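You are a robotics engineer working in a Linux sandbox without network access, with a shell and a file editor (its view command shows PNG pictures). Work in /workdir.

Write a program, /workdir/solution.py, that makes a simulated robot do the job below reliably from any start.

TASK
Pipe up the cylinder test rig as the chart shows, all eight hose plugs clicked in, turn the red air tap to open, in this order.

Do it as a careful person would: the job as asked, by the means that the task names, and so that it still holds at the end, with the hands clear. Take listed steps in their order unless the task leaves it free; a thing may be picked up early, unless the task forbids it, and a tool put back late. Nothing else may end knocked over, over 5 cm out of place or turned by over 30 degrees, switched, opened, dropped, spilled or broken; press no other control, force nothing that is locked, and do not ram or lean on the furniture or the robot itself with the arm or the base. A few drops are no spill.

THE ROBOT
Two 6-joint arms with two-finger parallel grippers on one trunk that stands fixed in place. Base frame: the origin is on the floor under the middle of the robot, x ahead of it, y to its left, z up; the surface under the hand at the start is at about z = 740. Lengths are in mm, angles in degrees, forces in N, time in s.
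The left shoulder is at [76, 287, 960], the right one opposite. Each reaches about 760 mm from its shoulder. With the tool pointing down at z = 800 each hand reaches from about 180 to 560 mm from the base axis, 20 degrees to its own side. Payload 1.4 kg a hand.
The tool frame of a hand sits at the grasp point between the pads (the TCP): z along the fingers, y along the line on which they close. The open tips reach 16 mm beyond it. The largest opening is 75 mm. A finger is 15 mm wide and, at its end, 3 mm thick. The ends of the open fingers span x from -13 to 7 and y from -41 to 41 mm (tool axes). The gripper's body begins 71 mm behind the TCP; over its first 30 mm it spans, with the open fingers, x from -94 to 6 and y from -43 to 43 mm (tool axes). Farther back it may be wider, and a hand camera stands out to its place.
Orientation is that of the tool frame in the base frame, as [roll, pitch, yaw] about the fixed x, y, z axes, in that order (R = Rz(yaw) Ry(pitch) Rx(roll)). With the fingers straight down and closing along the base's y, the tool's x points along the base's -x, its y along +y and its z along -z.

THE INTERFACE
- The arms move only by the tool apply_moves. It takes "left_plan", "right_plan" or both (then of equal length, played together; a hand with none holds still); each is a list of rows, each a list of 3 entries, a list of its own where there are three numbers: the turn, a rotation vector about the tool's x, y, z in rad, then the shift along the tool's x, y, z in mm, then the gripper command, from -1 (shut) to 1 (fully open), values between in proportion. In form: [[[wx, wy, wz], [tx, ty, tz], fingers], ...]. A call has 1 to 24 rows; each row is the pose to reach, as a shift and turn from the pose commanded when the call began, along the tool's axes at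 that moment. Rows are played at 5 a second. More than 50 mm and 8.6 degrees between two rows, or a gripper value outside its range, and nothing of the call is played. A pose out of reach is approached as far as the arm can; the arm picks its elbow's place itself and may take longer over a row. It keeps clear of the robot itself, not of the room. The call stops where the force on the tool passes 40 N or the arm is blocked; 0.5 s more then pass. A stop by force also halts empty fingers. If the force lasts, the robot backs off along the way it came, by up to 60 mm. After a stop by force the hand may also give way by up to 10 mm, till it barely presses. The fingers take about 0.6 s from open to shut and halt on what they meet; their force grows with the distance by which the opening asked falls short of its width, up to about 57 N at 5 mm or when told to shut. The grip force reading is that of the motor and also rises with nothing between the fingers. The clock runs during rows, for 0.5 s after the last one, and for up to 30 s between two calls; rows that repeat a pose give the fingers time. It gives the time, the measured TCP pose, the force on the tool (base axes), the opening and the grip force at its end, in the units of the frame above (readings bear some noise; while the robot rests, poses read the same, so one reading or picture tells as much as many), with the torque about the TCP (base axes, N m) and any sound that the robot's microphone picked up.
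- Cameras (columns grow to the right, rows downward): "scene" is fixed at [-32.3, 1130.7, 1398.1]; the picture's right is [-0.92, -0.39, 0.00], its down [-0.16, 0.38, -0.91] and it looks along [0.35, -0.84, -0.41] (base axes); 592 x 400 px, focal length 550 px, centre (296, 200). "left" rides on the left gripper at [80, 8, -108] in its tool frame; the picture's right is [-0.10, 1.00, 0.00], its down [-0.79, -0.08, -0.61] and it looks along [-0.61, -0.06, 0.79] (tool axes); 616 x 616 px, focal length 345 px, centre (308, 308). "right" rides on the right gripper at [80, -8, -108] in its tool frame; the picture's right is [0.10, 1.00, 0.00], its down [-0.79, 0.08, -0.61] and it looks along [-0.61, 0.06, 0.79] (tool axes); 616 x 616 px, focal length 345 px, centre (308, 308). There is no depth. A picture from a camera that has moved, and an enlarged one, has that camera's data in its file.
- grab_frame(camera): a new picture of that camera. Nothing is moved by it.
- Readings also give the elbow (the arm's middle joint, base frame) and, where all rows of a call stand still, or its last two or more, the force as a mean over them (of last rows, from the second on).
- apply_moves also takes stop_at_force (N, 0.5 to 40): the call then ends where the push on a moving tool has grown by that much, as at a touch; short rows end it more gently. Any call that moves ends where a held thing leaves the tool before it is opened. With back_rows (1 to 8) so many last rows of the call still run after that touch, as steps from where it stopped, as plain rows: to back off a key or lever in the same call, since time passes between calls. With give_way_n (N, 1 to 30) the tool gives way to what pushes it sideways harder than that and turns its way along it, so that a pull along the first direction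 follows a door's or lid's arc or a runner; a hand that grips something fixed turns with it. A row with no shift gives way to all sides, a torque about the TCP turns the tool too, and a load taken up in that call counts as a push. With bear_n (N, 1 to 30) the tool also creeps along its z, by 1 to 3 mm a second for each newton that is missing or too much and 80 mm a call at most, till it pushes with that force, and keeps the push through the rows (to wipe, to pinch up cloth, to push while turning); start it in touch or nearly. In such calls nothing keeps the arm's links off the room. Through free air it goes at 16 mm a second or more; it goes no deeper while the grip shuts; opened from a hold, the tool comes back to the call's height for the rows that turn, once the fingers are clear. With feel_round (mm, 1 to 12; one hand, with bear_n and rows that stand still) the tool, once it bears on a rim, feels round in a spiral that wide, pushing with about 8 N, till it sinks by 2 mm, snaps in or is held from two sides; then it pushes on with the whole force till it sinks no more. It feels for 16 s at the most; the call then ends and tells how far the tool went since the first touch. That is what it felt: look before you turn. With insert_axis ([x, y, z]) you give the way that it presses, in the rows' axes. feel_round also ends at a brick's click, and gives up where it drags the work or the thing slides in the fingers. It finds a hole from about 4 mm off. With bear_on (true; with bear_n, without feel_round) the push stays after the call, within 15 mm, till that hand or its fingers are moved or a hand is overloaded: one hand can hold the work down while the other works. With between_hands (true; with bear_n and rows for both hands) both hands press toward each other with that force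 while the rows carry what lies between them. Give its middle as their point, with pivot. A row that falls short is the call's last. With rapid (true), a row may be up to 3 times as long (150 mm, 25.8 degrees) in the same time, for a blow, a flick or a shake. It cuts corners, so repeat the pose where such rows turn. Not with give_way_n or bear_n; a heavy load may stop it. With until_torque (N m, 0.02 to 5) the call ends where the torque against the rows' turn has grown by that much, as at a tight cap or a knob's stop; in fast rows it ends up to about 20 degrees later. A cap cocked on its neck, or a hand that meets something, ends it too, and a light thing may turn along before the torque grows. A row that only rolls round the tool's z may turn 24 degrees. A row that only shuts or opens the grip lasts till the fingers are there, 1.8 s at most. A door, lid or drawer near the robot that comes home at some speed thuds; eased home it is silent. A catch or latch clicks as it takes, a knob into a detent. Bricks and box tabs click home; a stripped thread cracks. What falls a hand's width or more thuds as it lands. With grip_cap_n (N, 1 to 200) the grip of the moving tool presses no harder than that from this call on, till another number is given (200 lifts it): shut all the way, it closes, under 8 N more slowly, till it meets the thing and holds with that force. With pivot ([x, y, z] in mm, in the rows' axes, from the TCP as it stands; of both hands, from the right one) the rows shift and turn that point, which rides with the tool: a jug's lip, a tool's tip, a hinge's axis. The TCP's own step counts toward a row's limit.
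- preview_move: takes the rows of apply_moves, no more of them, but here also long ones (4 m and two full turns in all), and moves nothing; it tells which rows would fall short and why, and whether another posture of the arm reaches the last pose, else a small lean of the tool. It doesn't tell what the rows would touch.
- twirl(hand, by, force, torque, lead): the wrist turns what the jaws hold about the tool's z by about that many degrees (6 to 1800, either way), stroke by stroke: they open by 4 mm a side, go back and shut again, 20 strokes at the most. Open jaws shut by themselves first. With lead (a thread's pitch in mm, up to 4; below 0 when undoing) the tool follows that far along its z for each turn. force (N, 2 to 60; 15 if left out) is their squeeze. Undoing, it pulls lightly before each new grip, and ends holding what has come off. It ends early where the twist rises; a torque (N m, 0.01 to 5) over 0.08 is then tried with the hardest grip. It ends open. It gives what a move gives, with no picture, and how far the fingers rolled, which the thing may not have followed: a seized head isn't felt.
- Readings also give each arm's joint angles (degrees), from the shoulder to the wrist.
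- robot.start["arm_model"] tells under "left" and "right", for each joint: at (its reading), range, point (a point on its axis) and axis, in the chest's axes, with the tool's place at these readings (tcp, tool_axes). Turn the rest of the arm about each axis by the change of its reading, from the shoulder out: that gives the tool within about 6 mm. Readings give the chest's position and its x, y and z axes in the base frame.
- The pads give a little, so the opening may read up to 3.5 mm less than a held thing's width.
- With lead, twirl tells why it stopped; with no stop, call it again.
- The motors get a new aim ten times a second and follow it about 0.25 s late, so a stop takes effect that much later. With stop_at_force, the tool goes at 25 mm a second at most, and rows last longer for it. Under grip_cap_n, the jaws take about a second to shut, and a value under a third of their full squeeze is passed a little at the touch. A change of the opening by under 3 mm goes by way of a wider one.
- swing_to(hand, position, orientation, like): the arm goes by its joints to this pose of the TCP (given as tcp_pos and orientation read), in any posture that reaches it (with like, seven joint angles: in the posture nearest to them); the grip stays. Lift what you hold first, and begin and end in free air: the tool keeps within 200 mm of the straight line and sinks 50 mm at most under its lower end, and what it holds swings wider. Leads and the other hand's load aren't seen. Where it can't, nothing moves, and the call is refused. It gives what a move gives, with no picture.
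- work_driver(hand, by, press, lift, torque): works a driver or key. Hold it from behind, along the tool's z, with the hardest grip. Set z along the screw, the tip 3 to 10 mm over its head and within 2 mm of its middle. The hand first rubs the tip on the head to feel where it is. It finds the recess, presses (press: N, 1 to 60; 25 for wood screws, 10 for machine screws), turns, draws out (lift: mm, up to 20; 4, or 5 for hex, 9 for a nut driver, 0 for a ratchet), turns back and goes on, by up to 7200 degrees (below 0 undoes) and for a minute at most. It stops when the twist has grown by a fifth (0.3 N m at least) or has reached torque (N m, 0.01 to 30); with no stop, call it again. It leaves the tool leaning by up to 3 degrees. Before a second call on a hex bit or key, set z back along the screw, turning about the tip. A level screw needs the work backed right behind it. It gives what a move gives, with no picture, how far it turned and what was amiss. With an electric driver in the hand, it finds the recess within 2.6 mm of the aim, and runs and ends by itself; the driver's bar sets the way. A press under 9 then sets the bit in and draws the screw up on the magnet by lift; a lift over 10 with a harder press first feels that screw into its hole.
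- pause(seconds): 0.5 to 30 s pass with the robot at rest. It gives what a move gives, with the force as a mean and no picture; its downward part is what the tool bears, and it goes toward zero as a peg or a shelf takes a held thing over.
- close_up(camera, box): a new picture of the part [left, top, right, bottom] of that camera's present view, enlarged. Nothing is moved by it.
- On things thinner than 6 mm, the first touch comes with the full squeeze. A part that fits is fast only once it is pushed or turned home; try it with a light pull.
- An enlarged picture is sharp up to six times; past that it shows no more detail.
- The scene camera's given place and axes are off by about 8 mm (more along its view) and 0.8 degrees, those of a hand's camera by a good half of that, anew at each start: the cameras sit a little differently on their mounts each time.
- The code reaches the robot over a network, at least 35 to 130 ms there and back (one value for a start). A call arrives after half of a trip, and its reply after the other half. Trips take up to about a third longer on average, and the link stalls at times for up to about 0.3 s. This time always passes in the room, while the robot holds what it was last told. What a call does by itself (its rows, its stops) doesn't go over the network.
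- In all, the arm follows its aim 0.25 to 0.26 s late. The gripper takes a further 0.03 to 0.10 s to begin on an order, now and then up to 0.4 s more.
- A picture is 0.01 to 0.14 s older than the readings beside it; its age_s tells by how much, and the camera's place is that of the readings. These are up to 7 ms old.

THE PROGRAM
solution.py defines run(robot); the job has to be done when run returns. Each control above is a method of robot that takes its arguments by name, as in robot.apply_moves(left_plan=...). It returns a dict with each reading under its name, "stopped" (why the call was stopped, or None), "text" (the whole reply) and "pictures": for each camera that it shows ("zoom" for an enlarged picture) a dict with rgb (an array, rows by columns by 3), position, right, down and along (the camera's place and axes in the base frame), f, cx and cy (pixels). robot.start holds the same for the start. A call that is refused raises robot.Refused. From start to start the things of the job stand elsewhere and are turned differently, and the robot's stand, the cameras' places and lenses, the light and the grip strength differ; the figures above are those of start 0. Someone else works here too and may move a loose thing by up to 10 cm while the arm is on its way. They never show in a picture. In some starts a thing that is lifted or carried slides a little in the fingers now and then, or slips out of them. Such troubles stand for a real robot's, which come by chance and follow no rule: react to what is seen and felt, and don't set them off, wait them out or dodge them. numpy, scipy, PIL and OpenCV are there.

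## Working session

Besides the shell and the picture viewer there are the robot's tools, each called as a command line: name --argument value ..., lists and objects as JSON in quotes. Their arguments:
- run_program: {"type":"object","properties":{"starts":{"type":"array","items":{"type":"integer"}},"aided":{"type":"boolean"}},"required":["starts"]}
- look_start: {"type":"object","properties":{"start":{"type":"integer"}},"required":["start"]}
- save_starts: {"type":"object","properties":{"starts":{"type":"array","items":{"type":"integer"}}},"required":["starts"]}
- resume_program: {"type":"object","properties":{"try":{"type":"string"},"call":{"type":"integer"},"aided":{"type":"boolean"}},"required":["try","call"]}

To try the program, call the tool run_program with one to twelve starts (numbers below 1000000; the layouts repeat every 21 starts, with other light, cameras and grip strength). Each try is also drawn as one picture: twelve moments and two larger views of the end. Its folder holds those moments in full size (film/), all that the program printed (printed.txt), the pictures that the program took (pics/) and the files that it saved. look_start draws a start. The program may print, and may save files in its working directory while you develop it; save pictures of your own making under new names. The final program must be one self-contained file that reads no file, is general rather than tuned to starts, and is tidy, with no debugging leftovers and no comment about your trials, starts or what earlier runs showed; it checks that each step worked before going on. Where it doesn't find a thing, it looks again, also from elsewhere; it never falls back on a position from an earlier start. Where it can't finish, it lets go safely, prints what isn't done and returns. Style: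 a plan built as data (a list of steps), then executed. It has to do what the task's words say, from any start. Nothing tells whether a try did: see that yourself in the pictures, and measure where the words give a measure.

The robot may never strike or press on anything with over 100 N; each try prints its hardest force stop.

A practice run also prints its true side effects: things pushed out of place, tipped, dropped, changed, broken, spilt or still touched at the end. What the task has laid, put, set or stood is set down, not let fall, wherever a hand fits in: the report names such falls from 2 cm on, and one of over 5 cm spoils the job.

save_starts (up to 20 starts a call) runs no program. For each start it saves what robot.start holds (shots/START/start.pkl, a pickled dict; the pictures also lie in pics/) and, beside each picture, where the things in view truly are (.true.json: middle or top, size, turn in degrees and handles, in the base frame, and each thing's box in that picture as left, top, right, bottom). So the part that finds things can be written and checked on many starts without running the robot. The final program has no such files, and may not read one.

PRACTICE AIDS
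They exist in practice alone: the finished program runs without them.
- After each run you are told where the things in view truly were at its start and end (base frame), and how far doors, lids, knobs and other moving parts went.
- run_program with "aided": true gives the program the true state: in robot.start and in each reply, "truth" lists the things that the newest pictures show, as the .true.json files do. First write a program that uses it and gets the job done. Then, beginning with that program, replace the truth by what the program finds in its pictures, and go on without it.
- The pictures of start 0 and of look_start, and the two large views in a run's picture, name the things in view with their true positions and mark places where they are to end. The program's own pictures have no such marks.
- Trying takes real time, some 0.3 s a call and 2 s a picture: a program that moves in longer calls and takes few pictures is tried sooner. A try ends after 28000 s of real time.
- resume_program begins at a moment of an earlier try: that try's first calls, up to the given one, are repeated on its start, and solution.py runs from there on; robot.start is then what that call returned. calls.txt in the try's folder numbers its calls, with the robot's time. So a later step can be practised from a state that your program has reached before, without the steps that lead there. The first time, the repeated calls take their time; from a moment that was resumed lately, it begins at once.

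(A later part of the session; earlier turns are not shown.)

```bash
cd /workdir && wc -l src/*.py && cat src/a_geom.py src/b_view.py
```

```text
  124 src/a_geom.py
  176 src/b_view.py
  226 src/c_plug.py
  309 src/d_hand.py
   98 src/e_room.py
  251 src/f_grip.py
  420 src/g_job.py
   68 src/h_plan.py
 1672 total
"""Pipes up the cylinder test rig as its chart shows and then opens the air tap.

All places are given in the rig's own frame: the origin is on the floor under the tap's
pivot, x points to the chart, y to the left, z up (mm). Each hand learns from pictures of
the rig where it truly is in that frame.
"""
import itertools
from functools import lru_cache, partial
from typing import NamedTuple

import cv2
import numpy as np
from scipy.optimize import least_squares
from scipy.spatial.distance import cdist
from scipy.spatial.transform import Rotation

EX, EY, UP = np.eye(3)

# ---------------------------------------------------------------- the things of the job

TABLE_Z, PLATE_Z, SOCKET_Z = 740.0, 750.0, 796.0
SOCKETS = {"1": (0, 225), "2": (0, 175), "3": (0, 125), "4": (0, 75),
           "A": (-75, 230), "B": (-75, 140), "C": (-150, 0), "D": (-150, 90)}
# Headings from which a hand comes to each socket, in order of choice.
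APPROACHES = {"A": (-65, -55, -75, -45), "2": (5, -5, 15, -15), "B": (42, 38, 34, 30, 22),
              "1": (-65, -55, -75, -45), "D": (58, 65, 50, 40), "3": (70, 65, 60, 55),
              "C": (70, 60, 80, 50), "4": (90, 80, 70, 60)}
RIG_MIDDLE = np.array([-70.0, 110.0, 770.0])
TAP_HANDLE, TAP_OPEN = np.array([0.0, 0.0, 799.0]), -90

# A plug, measured from the middle of its hexagon toward the hose: its radius along the way,
# where it has round rims (and how many points stand for each), where its flanks are sampled.
PLUG_TIP, HEX_FRONT, HEX_REAR, PLUG_REAR, HEX_R = -27.5, -10.5, 8.6, 18.5, 8.08
PROFILE = np.array([(PLUG_TIP, 1.7), (-26.3, 3.0), (-14.51, 3.0), (-14.5, 6.85),
                    (HEX_REAR - 0.01, 7.0), (HEX_REAR, 5.9), (13.5, 5.9), (PLUG_REAR, 3.85)])
RIMS = ((PLUG_TIP, 8), (-26.3, 8), (-14.51, 8), (-14.5, 28), (PLUG_REAR, 10))
FLANKS = (-25.5, -24, -22.5, -17.5, -16.2, -13.7, -12.6, -11.5, 10.5, 12, 14, 15.2, 16.4, 17.6)
SEAT_DEPTH, HOSE_LENGTH, COLOURS = 13.0, 265.0, ("blue", "yellow")
# The fingers' opening to get round a plug, to do so in a tight spot, and while they hold it.
AROUND_PLUG, CLOSE_TO_PLUG, ON_PLUG = 27.0, 20.5, 13.0


# ---------------------------------------------------------------- geometry

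def unit(v):
    return v / np.linalg.norm(v, axis=-1, keepdims=True)


def turn(vector):
    """The rotation matrix of a rotation vector."""
    return cv2.Rodrigues(np.asarray(vector, float).reshape(3, 1))[0]


def turn_vector(matrix):
    return Rotation.from_matrix(matrix).as_rotvec()


def turn_between(a, b):
    """The shortest rotation that takes the direction a to b."""
    n = np.cross(a, b)
    return turn(n * np.arctan2(np.linalg.norm(n), a @ b) / (np.linalg.norm(n) + 1e-12))


def angle_between(a, b):
    return np.degrees(np.arccos(np.clip(unit(a) @ unit(b), -1, 1)))


def apart(p0, R0, p1, R1):
    """How far two poses are apart, in mm, counting a radian as 300 mm."""
    return max(np.linalg.norm(p1 - p0), 300 * np.linalg.norm(cv2.Rodrigues(R0.T @ R1)[0]))


def attitude(yaw, lean):
    """Tool axes for a heading and a lean of the fingers forward from straight down."""
    return turn(UP * np.radians(yaw)) @ turn(-EY * np.radians(lean)) @ np.diag([-1.0, 1, -1])


def socket(name):
    return np.array([*SOCKETS[name], SOCKET_Z], float)


def seat(name):
    """Where the middle of a plug is once it has clicked into a socket."""
    return socket(name) - (PLUG_TIP + SEAT_DEPTH) * UP


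class Chain:
    """The six joints of an arm, as the robot itself reckons with them."""

    def __init__(self, model, chest):
        self.used = [i for i, axis in enumerate(model["axis"]) if np.any(axis)]
        self.at = np.array(model["at"])[self.used]
        self.low, self.high = np.array(model["range"])[self.used].T
        self.points = np.array(model["point"])[self.used] + chest
        self.axes = unit(np.array(model["axis"])[self.used])
        self.tcp = np.array(model["tcp"]) + chest
        self.tool = turn(turn_vector(np.array(model["tool_axes"]).T))

    def links(self, q):
        """The tool's place and axes, and a point on and the axis of each joint."""
        R, t, points, axes = np.eye(3), np.zeros(3), [], []
        for point, axis, angle in zip(self.points, self.axes, np.radians(q - self.at)):
            points.append(R @ point + t)
            axes.append(R @ axis)
            R = R @ turn(axis * angle)
            t = points[-1] - R @ point
        return R @ self.tcp + t, R @ self.tool, np.array(points), np.array(axes)

    def pose(self, q):
        return self.links(q)[:2]

    def solve(self, p, R, q, limits=(-np.inf, np.inf), offsets=0.0):
        """Joint angles near q for a pose, and by about how many mm they miss it."""
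        for _ in range(40):
            now, axes_now, points, axes = self.links(q + offsets)
            miss = np.r_[p - now, 200 * turn_vector(R @ axes_now.T)]
            if np.linalg.norm(miss) < 0.02:
                break
            J = np.r_[np.cross(axes, now - points).T, 200 * axes.T]
            step = np.degrees(np.linalg.solve(J.T @ J + 25 * np.eye(6), J.T @ miss))
            q = np.clip(q + step * min(1, 20 / np.abs(step).max()), *limits)
        return q, np.linalg.norm(miss)


# ---------------------------------------------------------------- pictures

class View:
    """A picture with the place (t) and axes (R: right, down, along) of its camera."""

    def __init__(self, picture, R, t):
        self.picture, self.R, self.t = picture, R, t
        self.rgb, self.f = picture["rgb"], picture["f"]
        self.centre = np.array([picture["cx"], picture["cy"]]) - 0.5

    def moved(self, by):
        return View(self.picture, turn(by[:3]) @ self.R, self.t + by[3:])

    def depth(self, X):
        return (X - self.t) @ self.R[:, 2]

    def pixels(self, X):
        Y = (X - self.t) @ self.R
        return Y[..., :2] / np.maximum(Y[..., 2:], 1) * self.f + self.centre

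    def ray(self, uv):
        flat = (uv - self.centre) / self.f
        return unit(np.concatenate([flat, np.ones_like(flat[..., :1])], -1) @ self.R.T)

    def at_height(self, uv, z):
        ray = self.ray(uv)
        return self.t + ray * (z - self.t[2]) / np.minimum(ray[..., 2:], -1e-3)

    def shows(self, uv, border=3):
        return ((uv > border) & (uv < np.array(self.rgb.shape[1::-1]) - 1 - border)).all(-1)

    def edge_normals(self, X, along, outward):
        """Where bits of edge lie in the picture, and their outward normals there."""
        uv = self.pixels(X)
        normal = unit((self.pixels(X + 0.1 * along) - uv)[:, ::-1] * [-1, 1] + 1e-12)
        side = ((self.pixels(X + 0.1 * outward) - uv) * normal).sum(1)
        return uv, normal * np.where(side < 0, -1, 1)[:, None]


def edge_slopes(view, X, normal):
    """How many pixels along its normal an edge goes for each mm that its point moves."""
    Y = (X - view.t) @ view.R
    return np.c_[normal, -(normal * Y[:, :2]).sum(1) / Y[:, 2]] * view.f / Y[:, 2:] @ view.R.T


def blur(image, sigma):
    return cv2.GaussianBlur(image.astype(np.float32), (0, 0), sigma)


def sample(image, uv):
    grid = uv.reshape(-1, uv.shape[-2], 2).astype(np.float32)
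    values = cv2.remap(image, grid, None, cv2.INTER_LINEAR, borderMode=cv2.BORDER_REPLICATE)
    return values.reshape(uv.shape[:-1] + image.shape[2:])


def find_edges(image, uv, normal, reach, least, step=0.5):
    """How far along each normal a grey picture falls, or a coloured one changes, most."""
    s = np.arange(-reach - 2 * step, reach + 2.1 * step, step)
    profile = sample(image, uv[:, None] + normal[:, None] * s[:, None])
    fall, s = profile[:, :-2] - profile[:, 2:], s[2:-2]
    fall = np.linalg.norm(fall, axis=2) if image.ndim == 3 else fall
    before, here, after = fall[:, :-2], fall[:, 1:-1], fall[:, 2:]
    peak = (here >= before) & (here > after) & (here > least)
    best = np.arange(len(uv)), np.argmax(peak * here * (1 - 0.5 * (s / reach) ** 2), 1)
    curve = np.minimum(before - 2 * here + after, -1e-6)[best]
    return s[best[1]] + step / 2 * (before - after)[best] / curve, (peak * here)[best]


def robust_step(J, misses, scale, noise, prior, pull):
    """A Gauss-Newton step that ignores stray edges, and the information behind it."""
    step = np.zeros(J.shape[1])
    for _ in range(6):
        weight = 1 / (1 + ((misses - J @ step) / scale) ** 2) / noise ** 2
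        information = J.T @ (J * weight[:, None])
        step = np.linalg.solve(information + prior, J.T @ (weight * misses) + prior @ pull)
    return step, information


# ---------------------------------------------------------------- the rig in a picture

class Rig:
    """The rig's white labels and dark socket holes, and the blocks that may hide them."""

    def __init__(self):
        self.bits = []
        for name, (x, y) in SOCKETS.items():
            self.hole(socket(name))
            if name.isdigit():
                self.label((-20.5, y, 769.5), UP, 18.4, 20.3)
                self.label((0, y + 18, 784), EX, 18.4, 16.3)
            else:
                self.label((x - 29, y, PLATE_Z), EX, 18.4, 20.3)
        self.label((-53, 0, PLATE_Z), EX, 12.4, 34.4)
        self.label((-31, 41, PLATE_Z), EX, 12.4, 34.4)
        self.X, self.along, self.outward, self.facing = map(np.array, zip(*self.bits))
        self.blocks = np.array(
            [[-20, 50, 740, 20, 255, 783.5], [-17, -17, 740, 17, 17, 782],
             [-90, 140, 740, -60, 230, 782], [-81, 70, 759, -69, 140, 773],
             [-165, 0, 740, -135, 90, 782], [-156, 90, 759, -144, 160, 773]]
            + [[x - 17, y - 13, 740, x + 17, y + 13, 784] for x, y in SOCKETS.values()]
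            + [[x - 9, y - 9, 770, x + 9, y + 9, 794] for x, y in SOCKETS.values()], float)

    def hole(self, middle):
        for angle in np.arange(12) * np.pi / 6:
            out = np.array([np.cos(angle), np.sin(angle), 0])
            self.bits.append((middle + 3.4 * out, np.cross(UP, out), -out, UP))

    def label(self, middle, up, height, width):
        for out, size, along, length in ((up, height, EY, width), (EY, width, up, height)):
            for side in (-1, 1):
                for part in (-0.3, -0.1, 0.1, 0.3):
                    X = middle + side * out * size / 2 + along * length * part
                    self.bits.append((X, along, side * out, np.cross(up, EY)))

    def hides(self, eye, X):
        way = (eye - X)[:, None] + 1e-6
        a, b = (self.blocks[:, :3] - X[:, None]) / way, (self.blocks[:, 3:] - X[:, None]) / way
        enter, leave = np.minimum(a, b).max(2), np.maximum(a, b).min(2)
        return ((enter < leave) & (leave > 0.004) & (enter < 1)).any(1)

    def edges(self, view):
        uv, normal = view.edge_normals(self.X, self.along, self.outward)
        seen = ((unit(view.t - self.X) * self.facing).sum(1) > 0.2) & view.shows(uv)
        seen &= (view.depth(self.X) > 30) & ~self.hides(view.t, self.X)
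        return self.X[seen], uv[seen], normal[seen]

    def guesses(self, view, reach):
        """Camera poses near the view's at which the labels match the picture best."""
        small = cv2.pyrDown(blur(view.rgb[..., 0], 1.2))
        slope = np.dstack([cv2.Sobel(small, -1, 1, 0), cv2.Sobel(small, -1, 0, 1)])
        slope /= np.linalg.norm(slope, axis=2, keepdims=True) + 60
        slope = np.pad(slope, ((reach, reach), (reach, reach), (0, 0)))
        way, found = RIG_MIDDLE - view.t, []
        for roll in np.radians(np.arange(-10, 11, 2.5)):
            for nearer in (-0.06, 0, 0.06):
                trial = view.moved(np.r_[unit(way) * roll, way * nearer])
                _, uv, normal = self.edges(trial)
                if len(uv) < 50:
                    continue
                pattern = np.zeros(small.shape + (2,), np.float32)
                np.add.at(pattern, tuple(np.round(uv / 2).astype(int).T[::-1]), -normal)
                _, score, _, at = cv2.minMaxLoc(cv2.matchTemplate(slope, pattern, cv2.TM_CCORR))
                rays = trial.ray(uv.mean(0) + [2 * (np.array(at) - reach), [0, 0]])
                found.append((score, trial.moved(np.r_[np.cross(*rays), 0, 0, 0])))
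        return [trial for _, trial in sorted(found, key=lambda f: -f[0])[:5]]

    def fit(self, view, reaches, turn_doubt, shift_doubt):
        """The view with its camera set right, the edges that agree, and their information."""
        red = blur(view.rgb[..., 0], 0.8)
        prior = np.diag([np.radians(turn_doubt) ** -2] * 3 + [shift_doubt ** -2.0] * 3)
        total = np.zeros(6)
        for reach in reaches:
            X, uv, normal = self.edges(view)
            if len(X) < 10:
                return view, 0, np.zeros((6, 6))
            misses, found = find_edges(red, uv, normal, reach, 5)
            X, normal, misses = X[found > 0], normal[found > 0], misses[found > 0]
            slope = edge_slopes(view, X, normal)
            J = np.c_[np.cross(slope, X - view.t), -slope]
            step, information = robust_step(J, misses, 0.2 * reach, 0.3 * reach, prior, -total)
            view, total = view.moved(step), total + step
        return view, int((np.abs(misses - J @ step) < 0.7).sum()), information

    def white(self, view):
        """Gains that make the labels white."""
        X, uv, normal = self.edges(view)
        colours = sample(blur(view.rgb, 0.8), (uv - 2.5 * normal)[None])[0]
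        colours = colours[(colours.min(1) > 110) & (colours.max(1) < 250)]
        if len(colours) < 10:
            return np.ones(3)
        return np.median(colours.mean(1, keepdims=True) / colours, 0)


RIG = Rig()
```

```bash
cd /workdir && cat src/c_plug.py
```

```text
# ---------------------------------------------------------------- plugs in a picture

def ramp(values, low, high):
    return np.clip((values - low) / (high - low), 0, 1).astype(np.float32)


def disc(radius):
    return cv2.getStructuringElement(cv2.MORPH_ELLIPSE, (2 * int(radius) + 1,) * 2)


def colour_maps(rgb, scale):
    """How much each pixel looks like brass, steel or a hose, at scale pixels per mm."""
    smooth = blur(rgb, max(0.6, 0.15 * scale))
    r, g, b = np.moveaxis(smooth, 2, 0)
    amber = 0.4 * r + 0.6 * g
    warmth = (amber - b) / (amber + b + 20)
    warm = ramp(warmth, 0.04, 0.15) * ramp(g / (r + 1), 0.45, 0.6)
    enclosed = cv2.morphologyEx(warm, cv2.MORPH_CLOSE, disc(min(4.5 * scale, 15)))
    warm = np.maximum(warm, enclosed * ramp(r, 170, 210))
    return {"warm": warm, "brass": warm * (1 - 0.9 * ramp(warmth, 0.44, 0.58) * ramp(r, 90, 140)),
            "yellow": warm * ramp(warmth, 0.3, 0.46), "blue": ramp(-warmth, 0.25, 0.38),
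            "steel": ramp(warmth, -0.25, -0.14) * ramp(r / (g + 1), 0.76, 0.9) * (1 - warm),
            "edges": np.dstack([12 * np.sqrt(smooth + 4), 100 * np.minimum(warmth, 0.3)])}


class Plug:
    """What is known of a plug: its hexagon's middle, its axis toward the hose, the doubt."""

    def __init__(self, colour, middle, axis, doubt, score=0.0):
        self.colour, self.middle, self.axis = colour, np.asarray(middle, float), axis
        self.doubt, self.score = doubt, score

    def at(self, s):
        return self.middle + np.multiply.outer(s, self.axis)

    def changed(self, by, doubt):
        return Plug(self.colour, self.middle + by[:3], unit(self.axis + by[3:6]), doubt, self.score)

    def loosened(self, shift, degrees):
        return self.changed(np.zeros(6), self.doubt + spread(shift, degrees))

    def carried(self, p, R):
        """The same plug in a frame in which its present frame has the pose p, R."""
        both = np.kron(np.eye(2), R)
        return Plug(self.colour, p + R @ self.middle, R @ self.axis,
                    both @ self.doubt @ both.T, self.score)


def spread(shift, degrees):
    return np.diag(np.r_[np.ones(3) * shift, np.ones(3) * np.radians(degrees)] ** 2)


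def grid(along, across, radius):
    return np.array([(s, w, max(radius ** 2 - w ** 2, 0) ** 0.5) for s in along for w in across])


# Patches on and around a plug (mm along, across, toward the eye), the map that they show or
# don't show, and their weight.
PATCHES = [
    (grid((-12.5, -7, -1, 3, 6.5), (-5.3, -2, 2, 5.3), 7), "brass", True, 4.0),
    (grid((-11, -5, 1, 7), (-10, 10), 0), "warm", False, 1.5),
    (grid((-18.5, -22), (-5.5, 0, 5.5), 7), "warm", False, 1.5),
    (grid((-19, -21, -23, -25), (-1, 1), 3), "steel", True, 0.7),
    (grid((17, 21), (-7.5, 7.5), 0), "warm", False, 0.7),
    (grid((12, 14.5), (-2.5, 0, 2.5), 5.5), "hose", True, 2.0),
    (grid((18, 21, 24, 27), (0,), 3), "hose", True, 0.8),
]


def likeness(maps, view, colour, states):
    """From 0 to 1: how much the picture looks like plugs in these states (middle, axis)."""
    middle, axis = states[:, :3], states[:, 3:]
    side = unit(np.cross(axis, view.t - middle) + 1e-9)
    uv = view.pixels(middle)[:, None]
    ways = view.pixels(middle[:, None] + np.stack([axis, side, np.cross(side, axis)], 1)) - uv
    beyond = ways.copy()
    beyond[:, 2] *= np.sign((axis * (view.t - middle)).sum(1, keepdims=True))
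    total = 0
    for points, name, wanted, weight in PATCHES:
        at = uv + points @ (ways if wanted else beyond)
        share = sample(maps[colour if name == "hose" else name], at).mean(1)
        total = total + weight * np.log(0.05 + 0.95 * (share if wanted else 1 - share))
    return np.exp(total / sum(patch[3] for patch in PATCHES))


def search_near(maps, view, prior, uv):
    """The plug that the prior allows and that best matches the picture near a pixel."""
    random = np.random.default_rng(0)
    firm, mean = np.linalg.inv(prior.doubt), np.r_[prior.middle, prior.axis]
    near = np.linalg.inv(prior.doubt[:3, :3] + 9 * np.eye(3))
    ray = view.ray(uv)
    reach = ray @ near @ (prior.middle - view.t) / (ray @ near @ ray)
    spot = view.t + reach * ray
    if reach < 60 or (spot - prior.middle) @ near @ (spot - prior.middle) > 16:
        return None
    place = np.linalg.inv(firm[:3, :3] + (np.eye(3) - 0.999 * np.outer(ray, ray)) / 4)
    axes = unit(random.multivariate_normal(prior.axis, 2 * prior.doubt[3:, 3:], 1200))
    slides = random.uniform(-7, 7, (1200, 1)) * (np.trace(prior.doubt[:3, :3]) > 40)
    start = place @ (firm[:3, :3] @ (prior.middle - spot)) + spot
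    states = np.c_[random.multivariate_normal(start, place, 1200) + slides * axes, axes]
    for _ in range(5):
        scores = likeness(maps, view, prior.colour, states)
        merit = scores - 0.004 * np.einsum("ni,ij,nj->n", states - mean, firm, states - mean)
        order = np.argsort(-merit)[:40]
        best = states[order][states[order, 3:] @ states[order[0], 3:] > 0.6]
        states = random.multivariate_normal(best.mean(0), 1.5 * np.cov(best.T, ddof=0)
                                            + spread(0.4, 2.5), 300)
        states[:, 3:] = unit(states[:, 3:])
    return Plug(prior.colour, best[:, :3].mean(0), unit(best[:, 3:].mean(0)), prior.doubt,
                scores[order[0]])


def outline(plug, eye, roll, gripped):
    """The visible edges of a plug: points on them, their directions, which are the hexagon's."""
    side = unit(np.cross(plug.axis, eye - plug.middle))
    axes = np.array([side, np.cross(side, plug.axis), plug.axis])
    bits = []
    for s, count in RIMS:
        radius = PROFILE[np.abs(PROFILE[:, 0] - s).argmin(), 1]
        bits += [(radius * np.cos(a), radius * np.sin(a), s, -np.sin(a), np.cos(a), 0, 0)
                 for a in (np.arange(count) + 0.5) * 2 * np.pi / count]
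    for s in FLANKS:
        radius, wider = np.interp([s, s + 0.1], *PROFILE.T)
        bits += [(sign * radius, 0, s, sign * (wider - radius), 0, 0.1, 0) for sign in (-1, 1)]
    corners = [HEX_R * np.array([np.cos(a), np.sin(a)]) for a in roll + np.arange(7) * np.pi / 3]
    for a, b in zip(corners, corners[1:]):
        bits += [(*a, s, 0, 0, 1, 1) for s in (-9.5, -8, -4, 0, 4, 7.5)]
        bits += [(*(a + part * (b - a)), s, *(b - a), 0, 1)
                 for part in (0.14, 0.38, 0.62, 0.86) for s in (HEX_FRONT, HEX_REAR)]
    bits = np.array(bits)
    X, sight = bits[:, :3], unit(axes @ (eye - plug.middle) - bits[:, :3])
    passed = X + sight * np.array([0.5, 1.2, 2.5, 4, 6, 9, 12])[:, None, None]
    solid = np.interp(passed[..., 2], *PROFILE.T, left=0, right=0)
    seen = (np.hypot(passed[..., 0], passed[..., 1]) > solid - 0.15).all(0)
    seen &= ~((bits[:, 6] > 0) & (bits[:, 5] > 0) & (X[:, 1] < -0.5))
    seen &= np.linalg.norm(np.cross(unit(bits[:, 3:6]), sight), axis=1) > 0.5
    if gripped:
        seen &= (X[:, 2] < -7) | (np.abs(X[:, 0]) < 5.6)
    return plug.middle + X[seen] @ axes, unit(bits[seen, 3:6]) @ axes, bits[seen, 6]


def fit_outline(maps, view, prior, plug, roll, gripped, reaches):
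    """Fits a plug's edges to a picture, beginning at plug; tells how well they then lie."""
    scale = view.f / view.depth(plug.middle)
    firm = np.diag([0.0] * 6 + [25.0])
    firm[:6, :6] = np.linalg.inv(prior.doubt)
    firm[3:6, 3:6] += 1e3 * np.outer(plug.axis, plug.axis)
    aim = prior.axis if prior.axis.any() else unit(np.linalg.solve(firm[3:6, 3:6], plug.axis))
    for reach in reaches:
        X, along, angular = outline(plug, view.t, roll, gripped)
        uv, normal = view.edge_normals(X, along, along)
        misses, strength = find_edges(maps["edges"], uv, normal, max(reach * scale, 1.5), 2,
                                      max(0.5, 0.1 * scale))
        found = (strength > 0) & view.shows(uv)
        slope = edge_slopes(view, X, normal)
        twist = np.cross(X - plug.middle, slope)
        J = np.c_[slope, np.cross(twist, plug.axis), -angular * (twist @ plug.axis)][found]
        tolerance = max(0.2 * reach * scale, 0.35)
        step, information = robust_step(J, misses[found], tolerance, 2 * tolerance, firm,
                                        np.r_[prior.middle - plug.middle, aim - plug.axis, 0])
        plug, roll = plug.changed(step, np.linalg.inv(information + firm)[:6, :6]), roll + step[6]
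    left_over = (misses[found] - J @ step) / (1.5 * tolerance)
    agreed = np.tanh(strength[found] / 8) / (1 + left_over ** 2)
    return agreed.sum() / len(X), plug, roll


def find_plugs(view, prior, distance, gripped=False):
    """The plugs in a view that agree with a prior, the likeliest first."""
    scale = view.f / distance
    maps = colour_maps(view.rgb, scale)
    solid = (blur(maps["brass"], 0.9 * scale) > 0.5).astype(np.uint8)
    radius = cv2.distanceTransform(solid, cv2.DIST_L2, 5)
    rough, plugs = [], []
    for _ in range(40):
        _, size, _, uv = cv2.minMaxLoc(radius)
        if size < 2.6 * scale:
            break
        cv2.circle(radius, uv, int(1.8 * size) + 1, 0, -1)
        rough.append(search_near(maps, view, prior, np.array(uv, float)))
    for plug in sorted(filter(None, rough), key=lambda p: -p.score):
        ray = unit(plug.middle - view.t)
        if plug.score < 0.55 or any(np.linalg.norm(np.cross(ray, other.middle - view.t)) < 11
                                    for other in plugs):
            continue
        toward = unit(ray - ray @ plug.axis * plug.axis)
        tilts = [by for by in (0, -0.18, 0.18, -0.4, 0.4, -0.7, 0.7)
                 if by ** 2 <= 4 * toward @ prior.doubt[3:, 3:] @ toward]
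        fits = [fit_outline(maps, view, prior, plug.changed(np.r_[0, 0, 0, by * toward], None),
                            roll, gripped, (2.5, 1.6, 1.0))
                for by in tilts for roll in np.radians([30, 10, 50])]
        fits = [fit_outline(maps, view, prior, *fit[1:], gripped, (1.2, 0.8, 0.6, 0.6))
                for fit in sorted(fits, key=lambda fit: -fit[0])[:3]]
        share, fitted, _ = max(fits, key=lambda fit: fit[0])
        alike = {colour: likeness(maps, view, colour, np.r_[fitted.middle, fitted.axis][None])[0]
                 for colour in COLOURS}
        if max(alike, key=alike.get) == prior.colour:
            fitted.score = plug.score * share ** 0.5
            plugs.append(fitted)
    return sorted(plugs, key=lambda p: -p.score)


def lying_plugs(view):
    """The plugs that lie on the table in a view."""
    anywhere = [-100, 100, TABLE_Z + 8], np.zeros(3), spread([300, 400, 2], [60, 60, 4])
    return [plug for colour in COLOURS
            for plug in find_plugs(view, Plug(colour, *anywhere), 1.1 * (view.t[2] - TABLE_Z))]


def beside_rig(X, side, nearest, farthest):
    """Whether places lie on the table to the left (1) or right (-1) of the rig's middle."""
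    x, y, _ = np.moveaxis(X - RIG_MIDDLE, -1, 0)
    return (np.abs(x + 20) < 200) & (nearest < side * y) & (side * y < farthest)


def trace_tube(view, colour, side, plugs):
    """Places along a tube on the table, and whether the other tube cuts it in two in the view."""
    X = view.at_height(np.dstack(np.indices(view.rgb.shape[:2])[::-1]), TABLE_Z + 4)
    maps = colour_maps(view.rgb, 1.0)
    masks = {name: (maps[name] > 0.1) & beside_rig(X, side, 160, 410) for name in COLOURS}
    for plug in plugs:
        if plug.colour == "blue":
            masks["yellow"] &= np.linalg.norm(X - plug.at(-3.0), axis=2) > 19
    tube = masks.pop(colour)
    at_other = cv2.dilate(masks.popitem()[1].astype(np.uint8), disc(7)) > 0
    pieces = cv2.connectedComponents(cv2.dilate(tube.astype(np.uint8), disc(1)))[1]
    return X[tube][::4], (np.bincount(pieces[tube & at_other]) > 3).sum() > 1
```

```bash
cd /workdir && cat src/d_hand.py
```

```text
# ---------------------------------------------------------------- a hand and its camera

class Setback(Exception):
    """A step didn't work out as planned."""


def picture_axes(picture):
    return turn(turn_vector(np.array([picture[k] for k in ("right", "down", "along")]).T))


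def find_fingertips(pictures):
    """The pixels of both open fingertips: the dark that stays while the background moves."""
    grey = np.max([blur(rgb.max(2), 0.6) for rgb in pictures], 0)[220:360, 160:460]
    grey = cv2.resize(grey, None, fx=4, fy=4, interpolation=cv2.INTER_CUBIC)
    dark = grey < 0.6 * np.percentile(grey, 8) + 0.4 * np.median(grey[:100])
    dark = cv2.morphologyEx(dark.astype(np.uint8), cv2.MORPH_OPEN, np.ones((5, 5)))
    count, labels, stats, _ = cv2.connectedComponentsWithStats(dark)
    tips = []
    for k in sorted(range(1, count), key=lambda k: -stats[k, cv2.CC_STAT_AREA])[:2]:
        top = stats[k, cv2.CC_STAT_TOP]
        column = np.nonzero(labels[top:top + 20] == k)[1].mean()
        tips.append(((column + 0.5) / 4 + 159.5, top / 4 + 219.5))
    return np.array(sorted(tips))


@lru_cache
def gripper_balls(sign, opening):
    """Balls (x, y, z, radius) in the tool's frame that stand for the gripper and its camera."""
    fingers = []
    for z in (16, 8, -2, -10, -17, -26, -34, -38, -42, -46, -50, -55):
        back = np.interp(z, (-55, -34, -17, -2, 8, 16), (-98, -46, -32, -21, -11, -4))
        thick = 2 + 0.35 * (16 - z)
        rim = [(x, y) for x in (6, back) for y in np.linspace(1, thick, 2 + int(thick / 15))]
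        rim += [(x, thick) for x in np.arange(back + 15, 0, 15 if z > -35 else 40)]
        fingers += [(x, side * (opening / 2 + y), z, 1) for x, y in rim for side in (-1, 1)]
    body = [(x, y, -76, 10) for x in range(-91, 0, 22) for y in range(-36, 37, 24)]
    wrist = [(-44, 0, z, 31) for z in range(-110, -200, -25)] + [(-44, 0, -230, 55)]
    camera = [(x, 0, -124, 6) for x in range(0, 70, 15)] + [(86, 8 * sign, -120, 18)]
    return np.array(fingers + body + wrist + camera, float)


def placed(balls, p, R):
    return np.c_[p + balls[:, :3] @ R.T, balls[:, 3]]


def box_gap(balls, boxes):
    """The least gap between balls and boxes (given by two corners), below 0 where they meet."""
    X = balls[:, None, :3]
    out = np.maximum(boxes[:, :3] - X, X - boxes[:, 3:])
    gaps = np.linalg.norm(np.maximum(out, 0), axis=2) + np.minimum(out.max(2), 0)
    return (gaps - balls[:, 3:]).min()


def ball_gap(balls, others):
    return (cdist(balls[:, :3], others[:, :3]) - balls[:, 3:] - others[:, 3]).min()


class Hand:
    """An arm, moved in the rig's frame. Its errors are learned from pictures of the rig."""

    # Joint offsets, turn and shift of the shoulder, turn and shift of the camera.
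    DOUBT = np.r_[[2.5] * 6, np.radians([1, 1, 5]), 300, 300, 6, np.radians([0.5] * 3), [4] * 3]
    # How far each joint trails its command, and over how long a way that builds up (degrees).
    PLAY = np.array([0.22, 0.55, 0.28, 0.27, 0.27, 0.22])
    ONSET = np.array([0.22, 0.14, 0.12, 0.4, 0.35, 0.25])
    # How stiffly each joint holds its command, in N m per radian.
    STIFFNESS = np.array([80.0, 80, 80, 10, 10, 10])
    # The most by which each gives under the weight and the pull of a hose (degrees).
    GIVE = np.array([2.0, 2.5, 2.5, 3.5, 3.5, 3.5])
    # The robot's own stand and shoulders, in its base frame.
    BODY = np.array([[-300, -450, 800, 152, 450, 850], [0, 255, 800, 112, 330, 985],
                     [0, -330, 800, 112, -255, 985]])

    def __init__(self, robot, side):
        start = robot.start
        self.robot, self.side, self.sign = robot, side, 1 if side == "left" else -1
        self.chain = Chain(start["arm_model"][side], np.array(start["chest position"]))
        self.read(start)
        self.command, self.trend, self.slack, self.grip = self.q, np.zeros(6), self.PLAY, 1.0
        p, R = self.chain.pose(self.q)
        picture = start["pictures"][side]
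        self.mount = R.T @ picture_axes(picture), R.T @ (picture["position"] - p)
        self.errors, self.sightings, self.fingertips = np.zeros(18), [], None
        self.gains, self.held, self.trail, self.missed = np.ones(3), None, [], []
        self.home = np.array([20.0 * self.sign, 20, 85, 50, 90, 0])

    def read(self, reply):
        value = lambda name: np.array(reply[f"{self.side}_{name}"], float)
        R = Rotation.from_euler("xyz", value("orientation"), degrees=True).as_matrix()
        self.q = self.chain.solve(value("tcp_pos"), R, value("joint angles")[self.chain.used])[0]
        self.opening, self.force, self.reply = float(value("opening")), value("force"), reply

    # What the joint readings mean.

    def pose(self, q=None, errors=None):
        errors = self.errors if errors is None else errors
        p, R = self.chain.pose((self.q if q is None else q) + errors[:6])
        base, shoulder = turn(errors[6:9]), self.chain.points[0]
        return base @ (p - shoulder) + shoulder + errors[9:12], base @ R

    def limits(self, margin):
        """The joints' ranges. A joint that is truly farther on than it reads stops earlier."""
        offsets = 1.5 * self.errors[:6]
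        return (self.chain.low + margin - np.minimum(offsets, 0),
                self.chain.high - margin - np.maximum(offsets, 0))

    def joints(self, p, R, near=None, margin=1.0):
        """The joint readings at which the tool has a pose, or None if it can't have it."""
        base, shoulder = turn(self.errors[6:9]), self.chain.points[0]
        q, miss = self.chain.solve(base.T @ (p - shoulder - self.errors[9:12]) + shoulder,
                                   base.T @ R, self.q if near is None else near,
                                   self.limits(margin), self.errors[:6])
        return q if miss < 0.5 and self.body_gap(q) > margin - 2 else None

    def body_gap(self, q):
        """How much nearer to the robot's body the gripper may come than at these readings."""
        return box_gap(placed(gripper_balls(self.sign, 45), *self.chain.pose(q)), self.BODY) - 16

    def stance(self, ahead, aside, height, lean):
        """The joint readings for a place before the robot, so far to the hand's own side."""
        place = np.array([ahead, self.sign * aside, height], float)
        return self.chain.solve(place, attitude(0, lean), self.home, self.limits(3))[0]

    def camera_on_tool(self, errors=None):
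        errors = self.errors if errors is None else errors
        return turn(errors[12:15]) @ self.mount[0], self.mount[1] + errors[15:]

    def camera(self, q=None, errors=None):
        (p, R), (axes, place) = self.pose(q, errors), self.camera_on_tool(errors)
        return R @ axes, p + R @ place

    def learn(self):
        """Fits the errors to all sightings of the rig and of the fingertips."""
        def misses(scaled):
            errors, parts = scaled * self.DOUBT, [scaled]
            for q, R, t, weight in self.sightings:
                axes, place = self.camera(q, errors)
                parts.append(weight @ np.r_[cv2.Rodrigues(axes @ R.T)[0][:, 0], place - t])
            if self.fingertips:
                picture, half, seen = self.fingertips
                tips = np.array([[5.6, -half, 16], [5.6, half, 16]])
                off = View(picture, *self.camera_on_tool(errors)).pixels(tips) - seen
                parts += [off.mean(0) / 0.6, (off[1] - off[0]) / [1.5, 0.6]]
            return np.concatenate(parts)
        fit = least_squares(misses, self.errors / self.DOUBT, loss="soft_l1", f_scale=2,
                            max_nfev=12, ftol=1e-3)
        self.errors = fit.x * self.DOUBT

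    # Looking.

    def look(self):
        """A new picture. Where it shows the rig, the hand learns from it."""
        picture = self.robot.grab_frame(camera=self.side)["pictures"][self.side]
        view = View(picture, *self.camera())
        settled = len(self.sightings) >= 4
        starts = [view] if settled else RIG.guesses(view, 35)
        fits = [RIG.fit(start, (6, 4, 3, 2, 2), *((0.4, 2.5) if settled else (2, 10)))
                for start in starts]
        fitted, agreeing, information = max(fits, key=lambda fit: fit[1], default=(view, 0, 0))
        if agreeing >= (60 if settled else 130):
            self.gains = RIG.white(fitted) if agreeing > 130 else self.gains
            self.sight(fitted, information)
            view.R, view.t = self.camera()
        view.rgb = view.rgb * self.gains.astype(np.float32)
        return view

    def sight(self, view, information):
        doubt = np.linalg.inv(information + 1e-6 * np.eye(6))
        doubt += np.diag([np.radians(0.12) ** 2] * 3 + [0.5 ** 2] * 3)
        weight = np.linalg.inv(np.linalg.cholesky(doubt))
        self.sightings = self.sightings[:8] + self.sightings[8:][-16:]
        self.sightings.append((self.q, view.R, view.t, weight))
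        self.learn()

    def zoom(self, view, X, size):
        """An enlarged part of the present view, so many mm wide around a point."""
        half = int(np.clip(size / 2 * view.f / view.depth(X), 52, 300))
        u, v = (int(c) for c in np.clip(view.pixels(X), half, len(view.rgb) - half))
        reply = self.robot.close_up(camera=self.side, box=[u - half, v - half, u + half, v + half])
        near = View(reply["pictures"]["zoom"], view.R, view.t)
        near.rgb = near.rgb * self.gains.astype(np.float32)
        return near

    # Moving.

    def play(self, commands):
        """Plays joint commands as rows; tells whether all of them ran."""
        ends = [self.command] + [np.clip(q, self.chain.low, self.chain.high) for q in commands]
        commands = [q for a, b in zip(ends, ends[1:]) for q in self.sweep(b, 40, a)]
        for first in range(0, len(commands), 24):
            batch = commands[first:first + 24]
            p0, R0 = self.chain.pose(self.command)
            rows = [[turn_vector(R0.T @ R).tolist(), (R0.T @ (p - p0)).tolist(), self.grip]
                    for p, R in map(self.chain.pose, batch)]
            try:
                self.read(self.robot.apply_moves(**{f"{self.side}_plan": rows}))
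            except self.robot.Refused as refusal:
                raise Setback(f"a move was refused: {refusal}")
            self.command = batch[-1]
            if self.reply["stopped"] or "out of reach" in self.reply["text"]:
                self.command, self.trend = self.q, np.zeros(6)
                return False
        return True

    def lead(self):
        """By how much the commands lead the joints to bear the load, apart from their play."""
        return np.clip(self.command - self.q - self.trend * self.slack, -self.GIVE, self.GIVE)

    def follow(self, way, rest=1):
        """Goes through joint readings, taking up each joint's play where it turns back."""
        lead, before, commands = self.lead(), self.q, []
        for q in way:
            change = np.where(np.abs(q - before) > 0.03, q - before, 0)
            self.trend, before = np.clip(self.trend + change / self.ONSET, -1, 1), q
            commands.append(q + lead + self.trend * self.slack)
        self.trail += way if self.held else []
        if not self.play(commands + commands[-1:] * rest):
            raise Setback(self.reply["stopped"] or f"the {self.side} hand fell short")
        if self.held and not self.has_plug():
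            raise Setback(f"the {self.held.colour} plug has slipped out of the fingers")

    def line(self, p, R, step=30.0, begin=None):
        """Joint readings along a straight way to a pose, or None if it leaves the reach."""
        q = self.q if begin is None else begin
        p0, R0 = self.pose(q)
        by = turn_vector(R0.T @ R)
        count = int(apart(p0, R0, p, R) / step) + 1
        way = []
        for part in np.arange(1, count + 1) / count:
            q = self.joints(p0 + part * (p - p0), R0 @ turn(part * by), q)
            if q is None:
                return None
            way.append(q)
        return way

    def sweep(self, goal, step=30.0, begin=None):
        """Joint readings along the way on which all joints turn evenly to the goal."""
        q = self.q if begin is None else begin
        pieces = 1 + int(np.abs(goal - q).max() / 10)
        poses = [self.chain.pose(q + part * (goal - q)) for part in np.linspace(0, 1, pieces + 1)]
        longest = max(apart(*a, *b) for a, b in zip(poses, poses[1:]))
        count = int(pieces * longest / step) + 1
        return [q + part * (goal - q) for part in np.arange(1, count + 1) / count]

    def move(self, p, R=None, step=30.0):
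        way = self.line(p, self.pose()[1] if R is None else R, step)
        if way is None:
            raise Setback(f"the {self.side} hand can't reach there")
        self.follow(way)

    def settle(self, p, R, within=0.8, tries=4):
        """Nudges the tool till it reads a pose closely, and learns the joints' play there."""
        goal = self.joints(p, R)
        for _ in range(0 if goal is None else tries):
            (now, axes), trend = self.pose(), self.trend
            off = np.linalg.norm(p - now) + 40 * np.linalg.norm(turn_vector(R @ axes.T))
            if off < within + 0.4:
                break
            self.follow([self.q + 0.8 * (goal - self.q)])
            change = self.trend - trend
            self.slack = np.clip(self.slack - (self.q - goal) * change / (change ** 2 + 1.5),
                                 0.2 * self.PLAY, 1.6 * self.PLAY)

    def spring(self, point, force, torque=np.zeros(3)):
        """By how much the joints' commands must lead for a force at a point of the tool."""
        p, R, points, axes = self.chain.links(self.q + self.errors[:6])
        moments = np.cross(axes, p + R @ point - points) @ force / 1000 + axes @ torque
        return np.degrees(moments / self.STIFFNESS)

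    def relax(self):
        """Takes back whatever the hand presses or pulls with."""
        self.play([self.q] * 2)
        self.trend = np.zeros(6)

    def has_plug(self):
        return bool(self.held) and self.opening > ON_PLUG - 4

    def set_fingers(self, opening):
        grip = float(np.clip(opening / 37.5 - 1, -1, 1))
        if grip != self.grip:
            self.grip = grip
            self.play([self.command] * 3)


def viewpoint(hand, target, yaw, lean, distance, above=20):
    """The tool pose at which the camera sees a target so many degrees off its fingers' side."""
    R, angle = attitude(yaw, lean), np.radians(37.6 - above)
    way = np.array([-np.sin(angle), 0, np.cos(angle)])
    return target - R @ (distance * way + hand.mount[1]), R


def find_rig(hand):
    """Searches the table before the robot for the rig; tells whether it was found."""
    picture = hand.robot.grab_frame(camera=hand.side)["pictures"][hand.side]
    R, t = hand.camera(errors=np.zeros(18))
    best = None, 130, None
    for x in (480, 580, 380):
        for y in (-100, 0, -200, 100, -300):
            for guess in RIG.guesses(View(picture, R, t - [x, y, 0]), 35)[:2]:
                best = max(best, RIG.fit(guess, (6, 4, 3, 2, 2), 2, 40), key=lambda fit: fit[1])
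            if best[1] > 200:
                break
        if best[1] > 200:
            break
    if best[0] is None:
        return False
    hand.errors[9:11] = (best[0].t - t)[:2]
    hand.sight(best[0], best[2])
    return True
```

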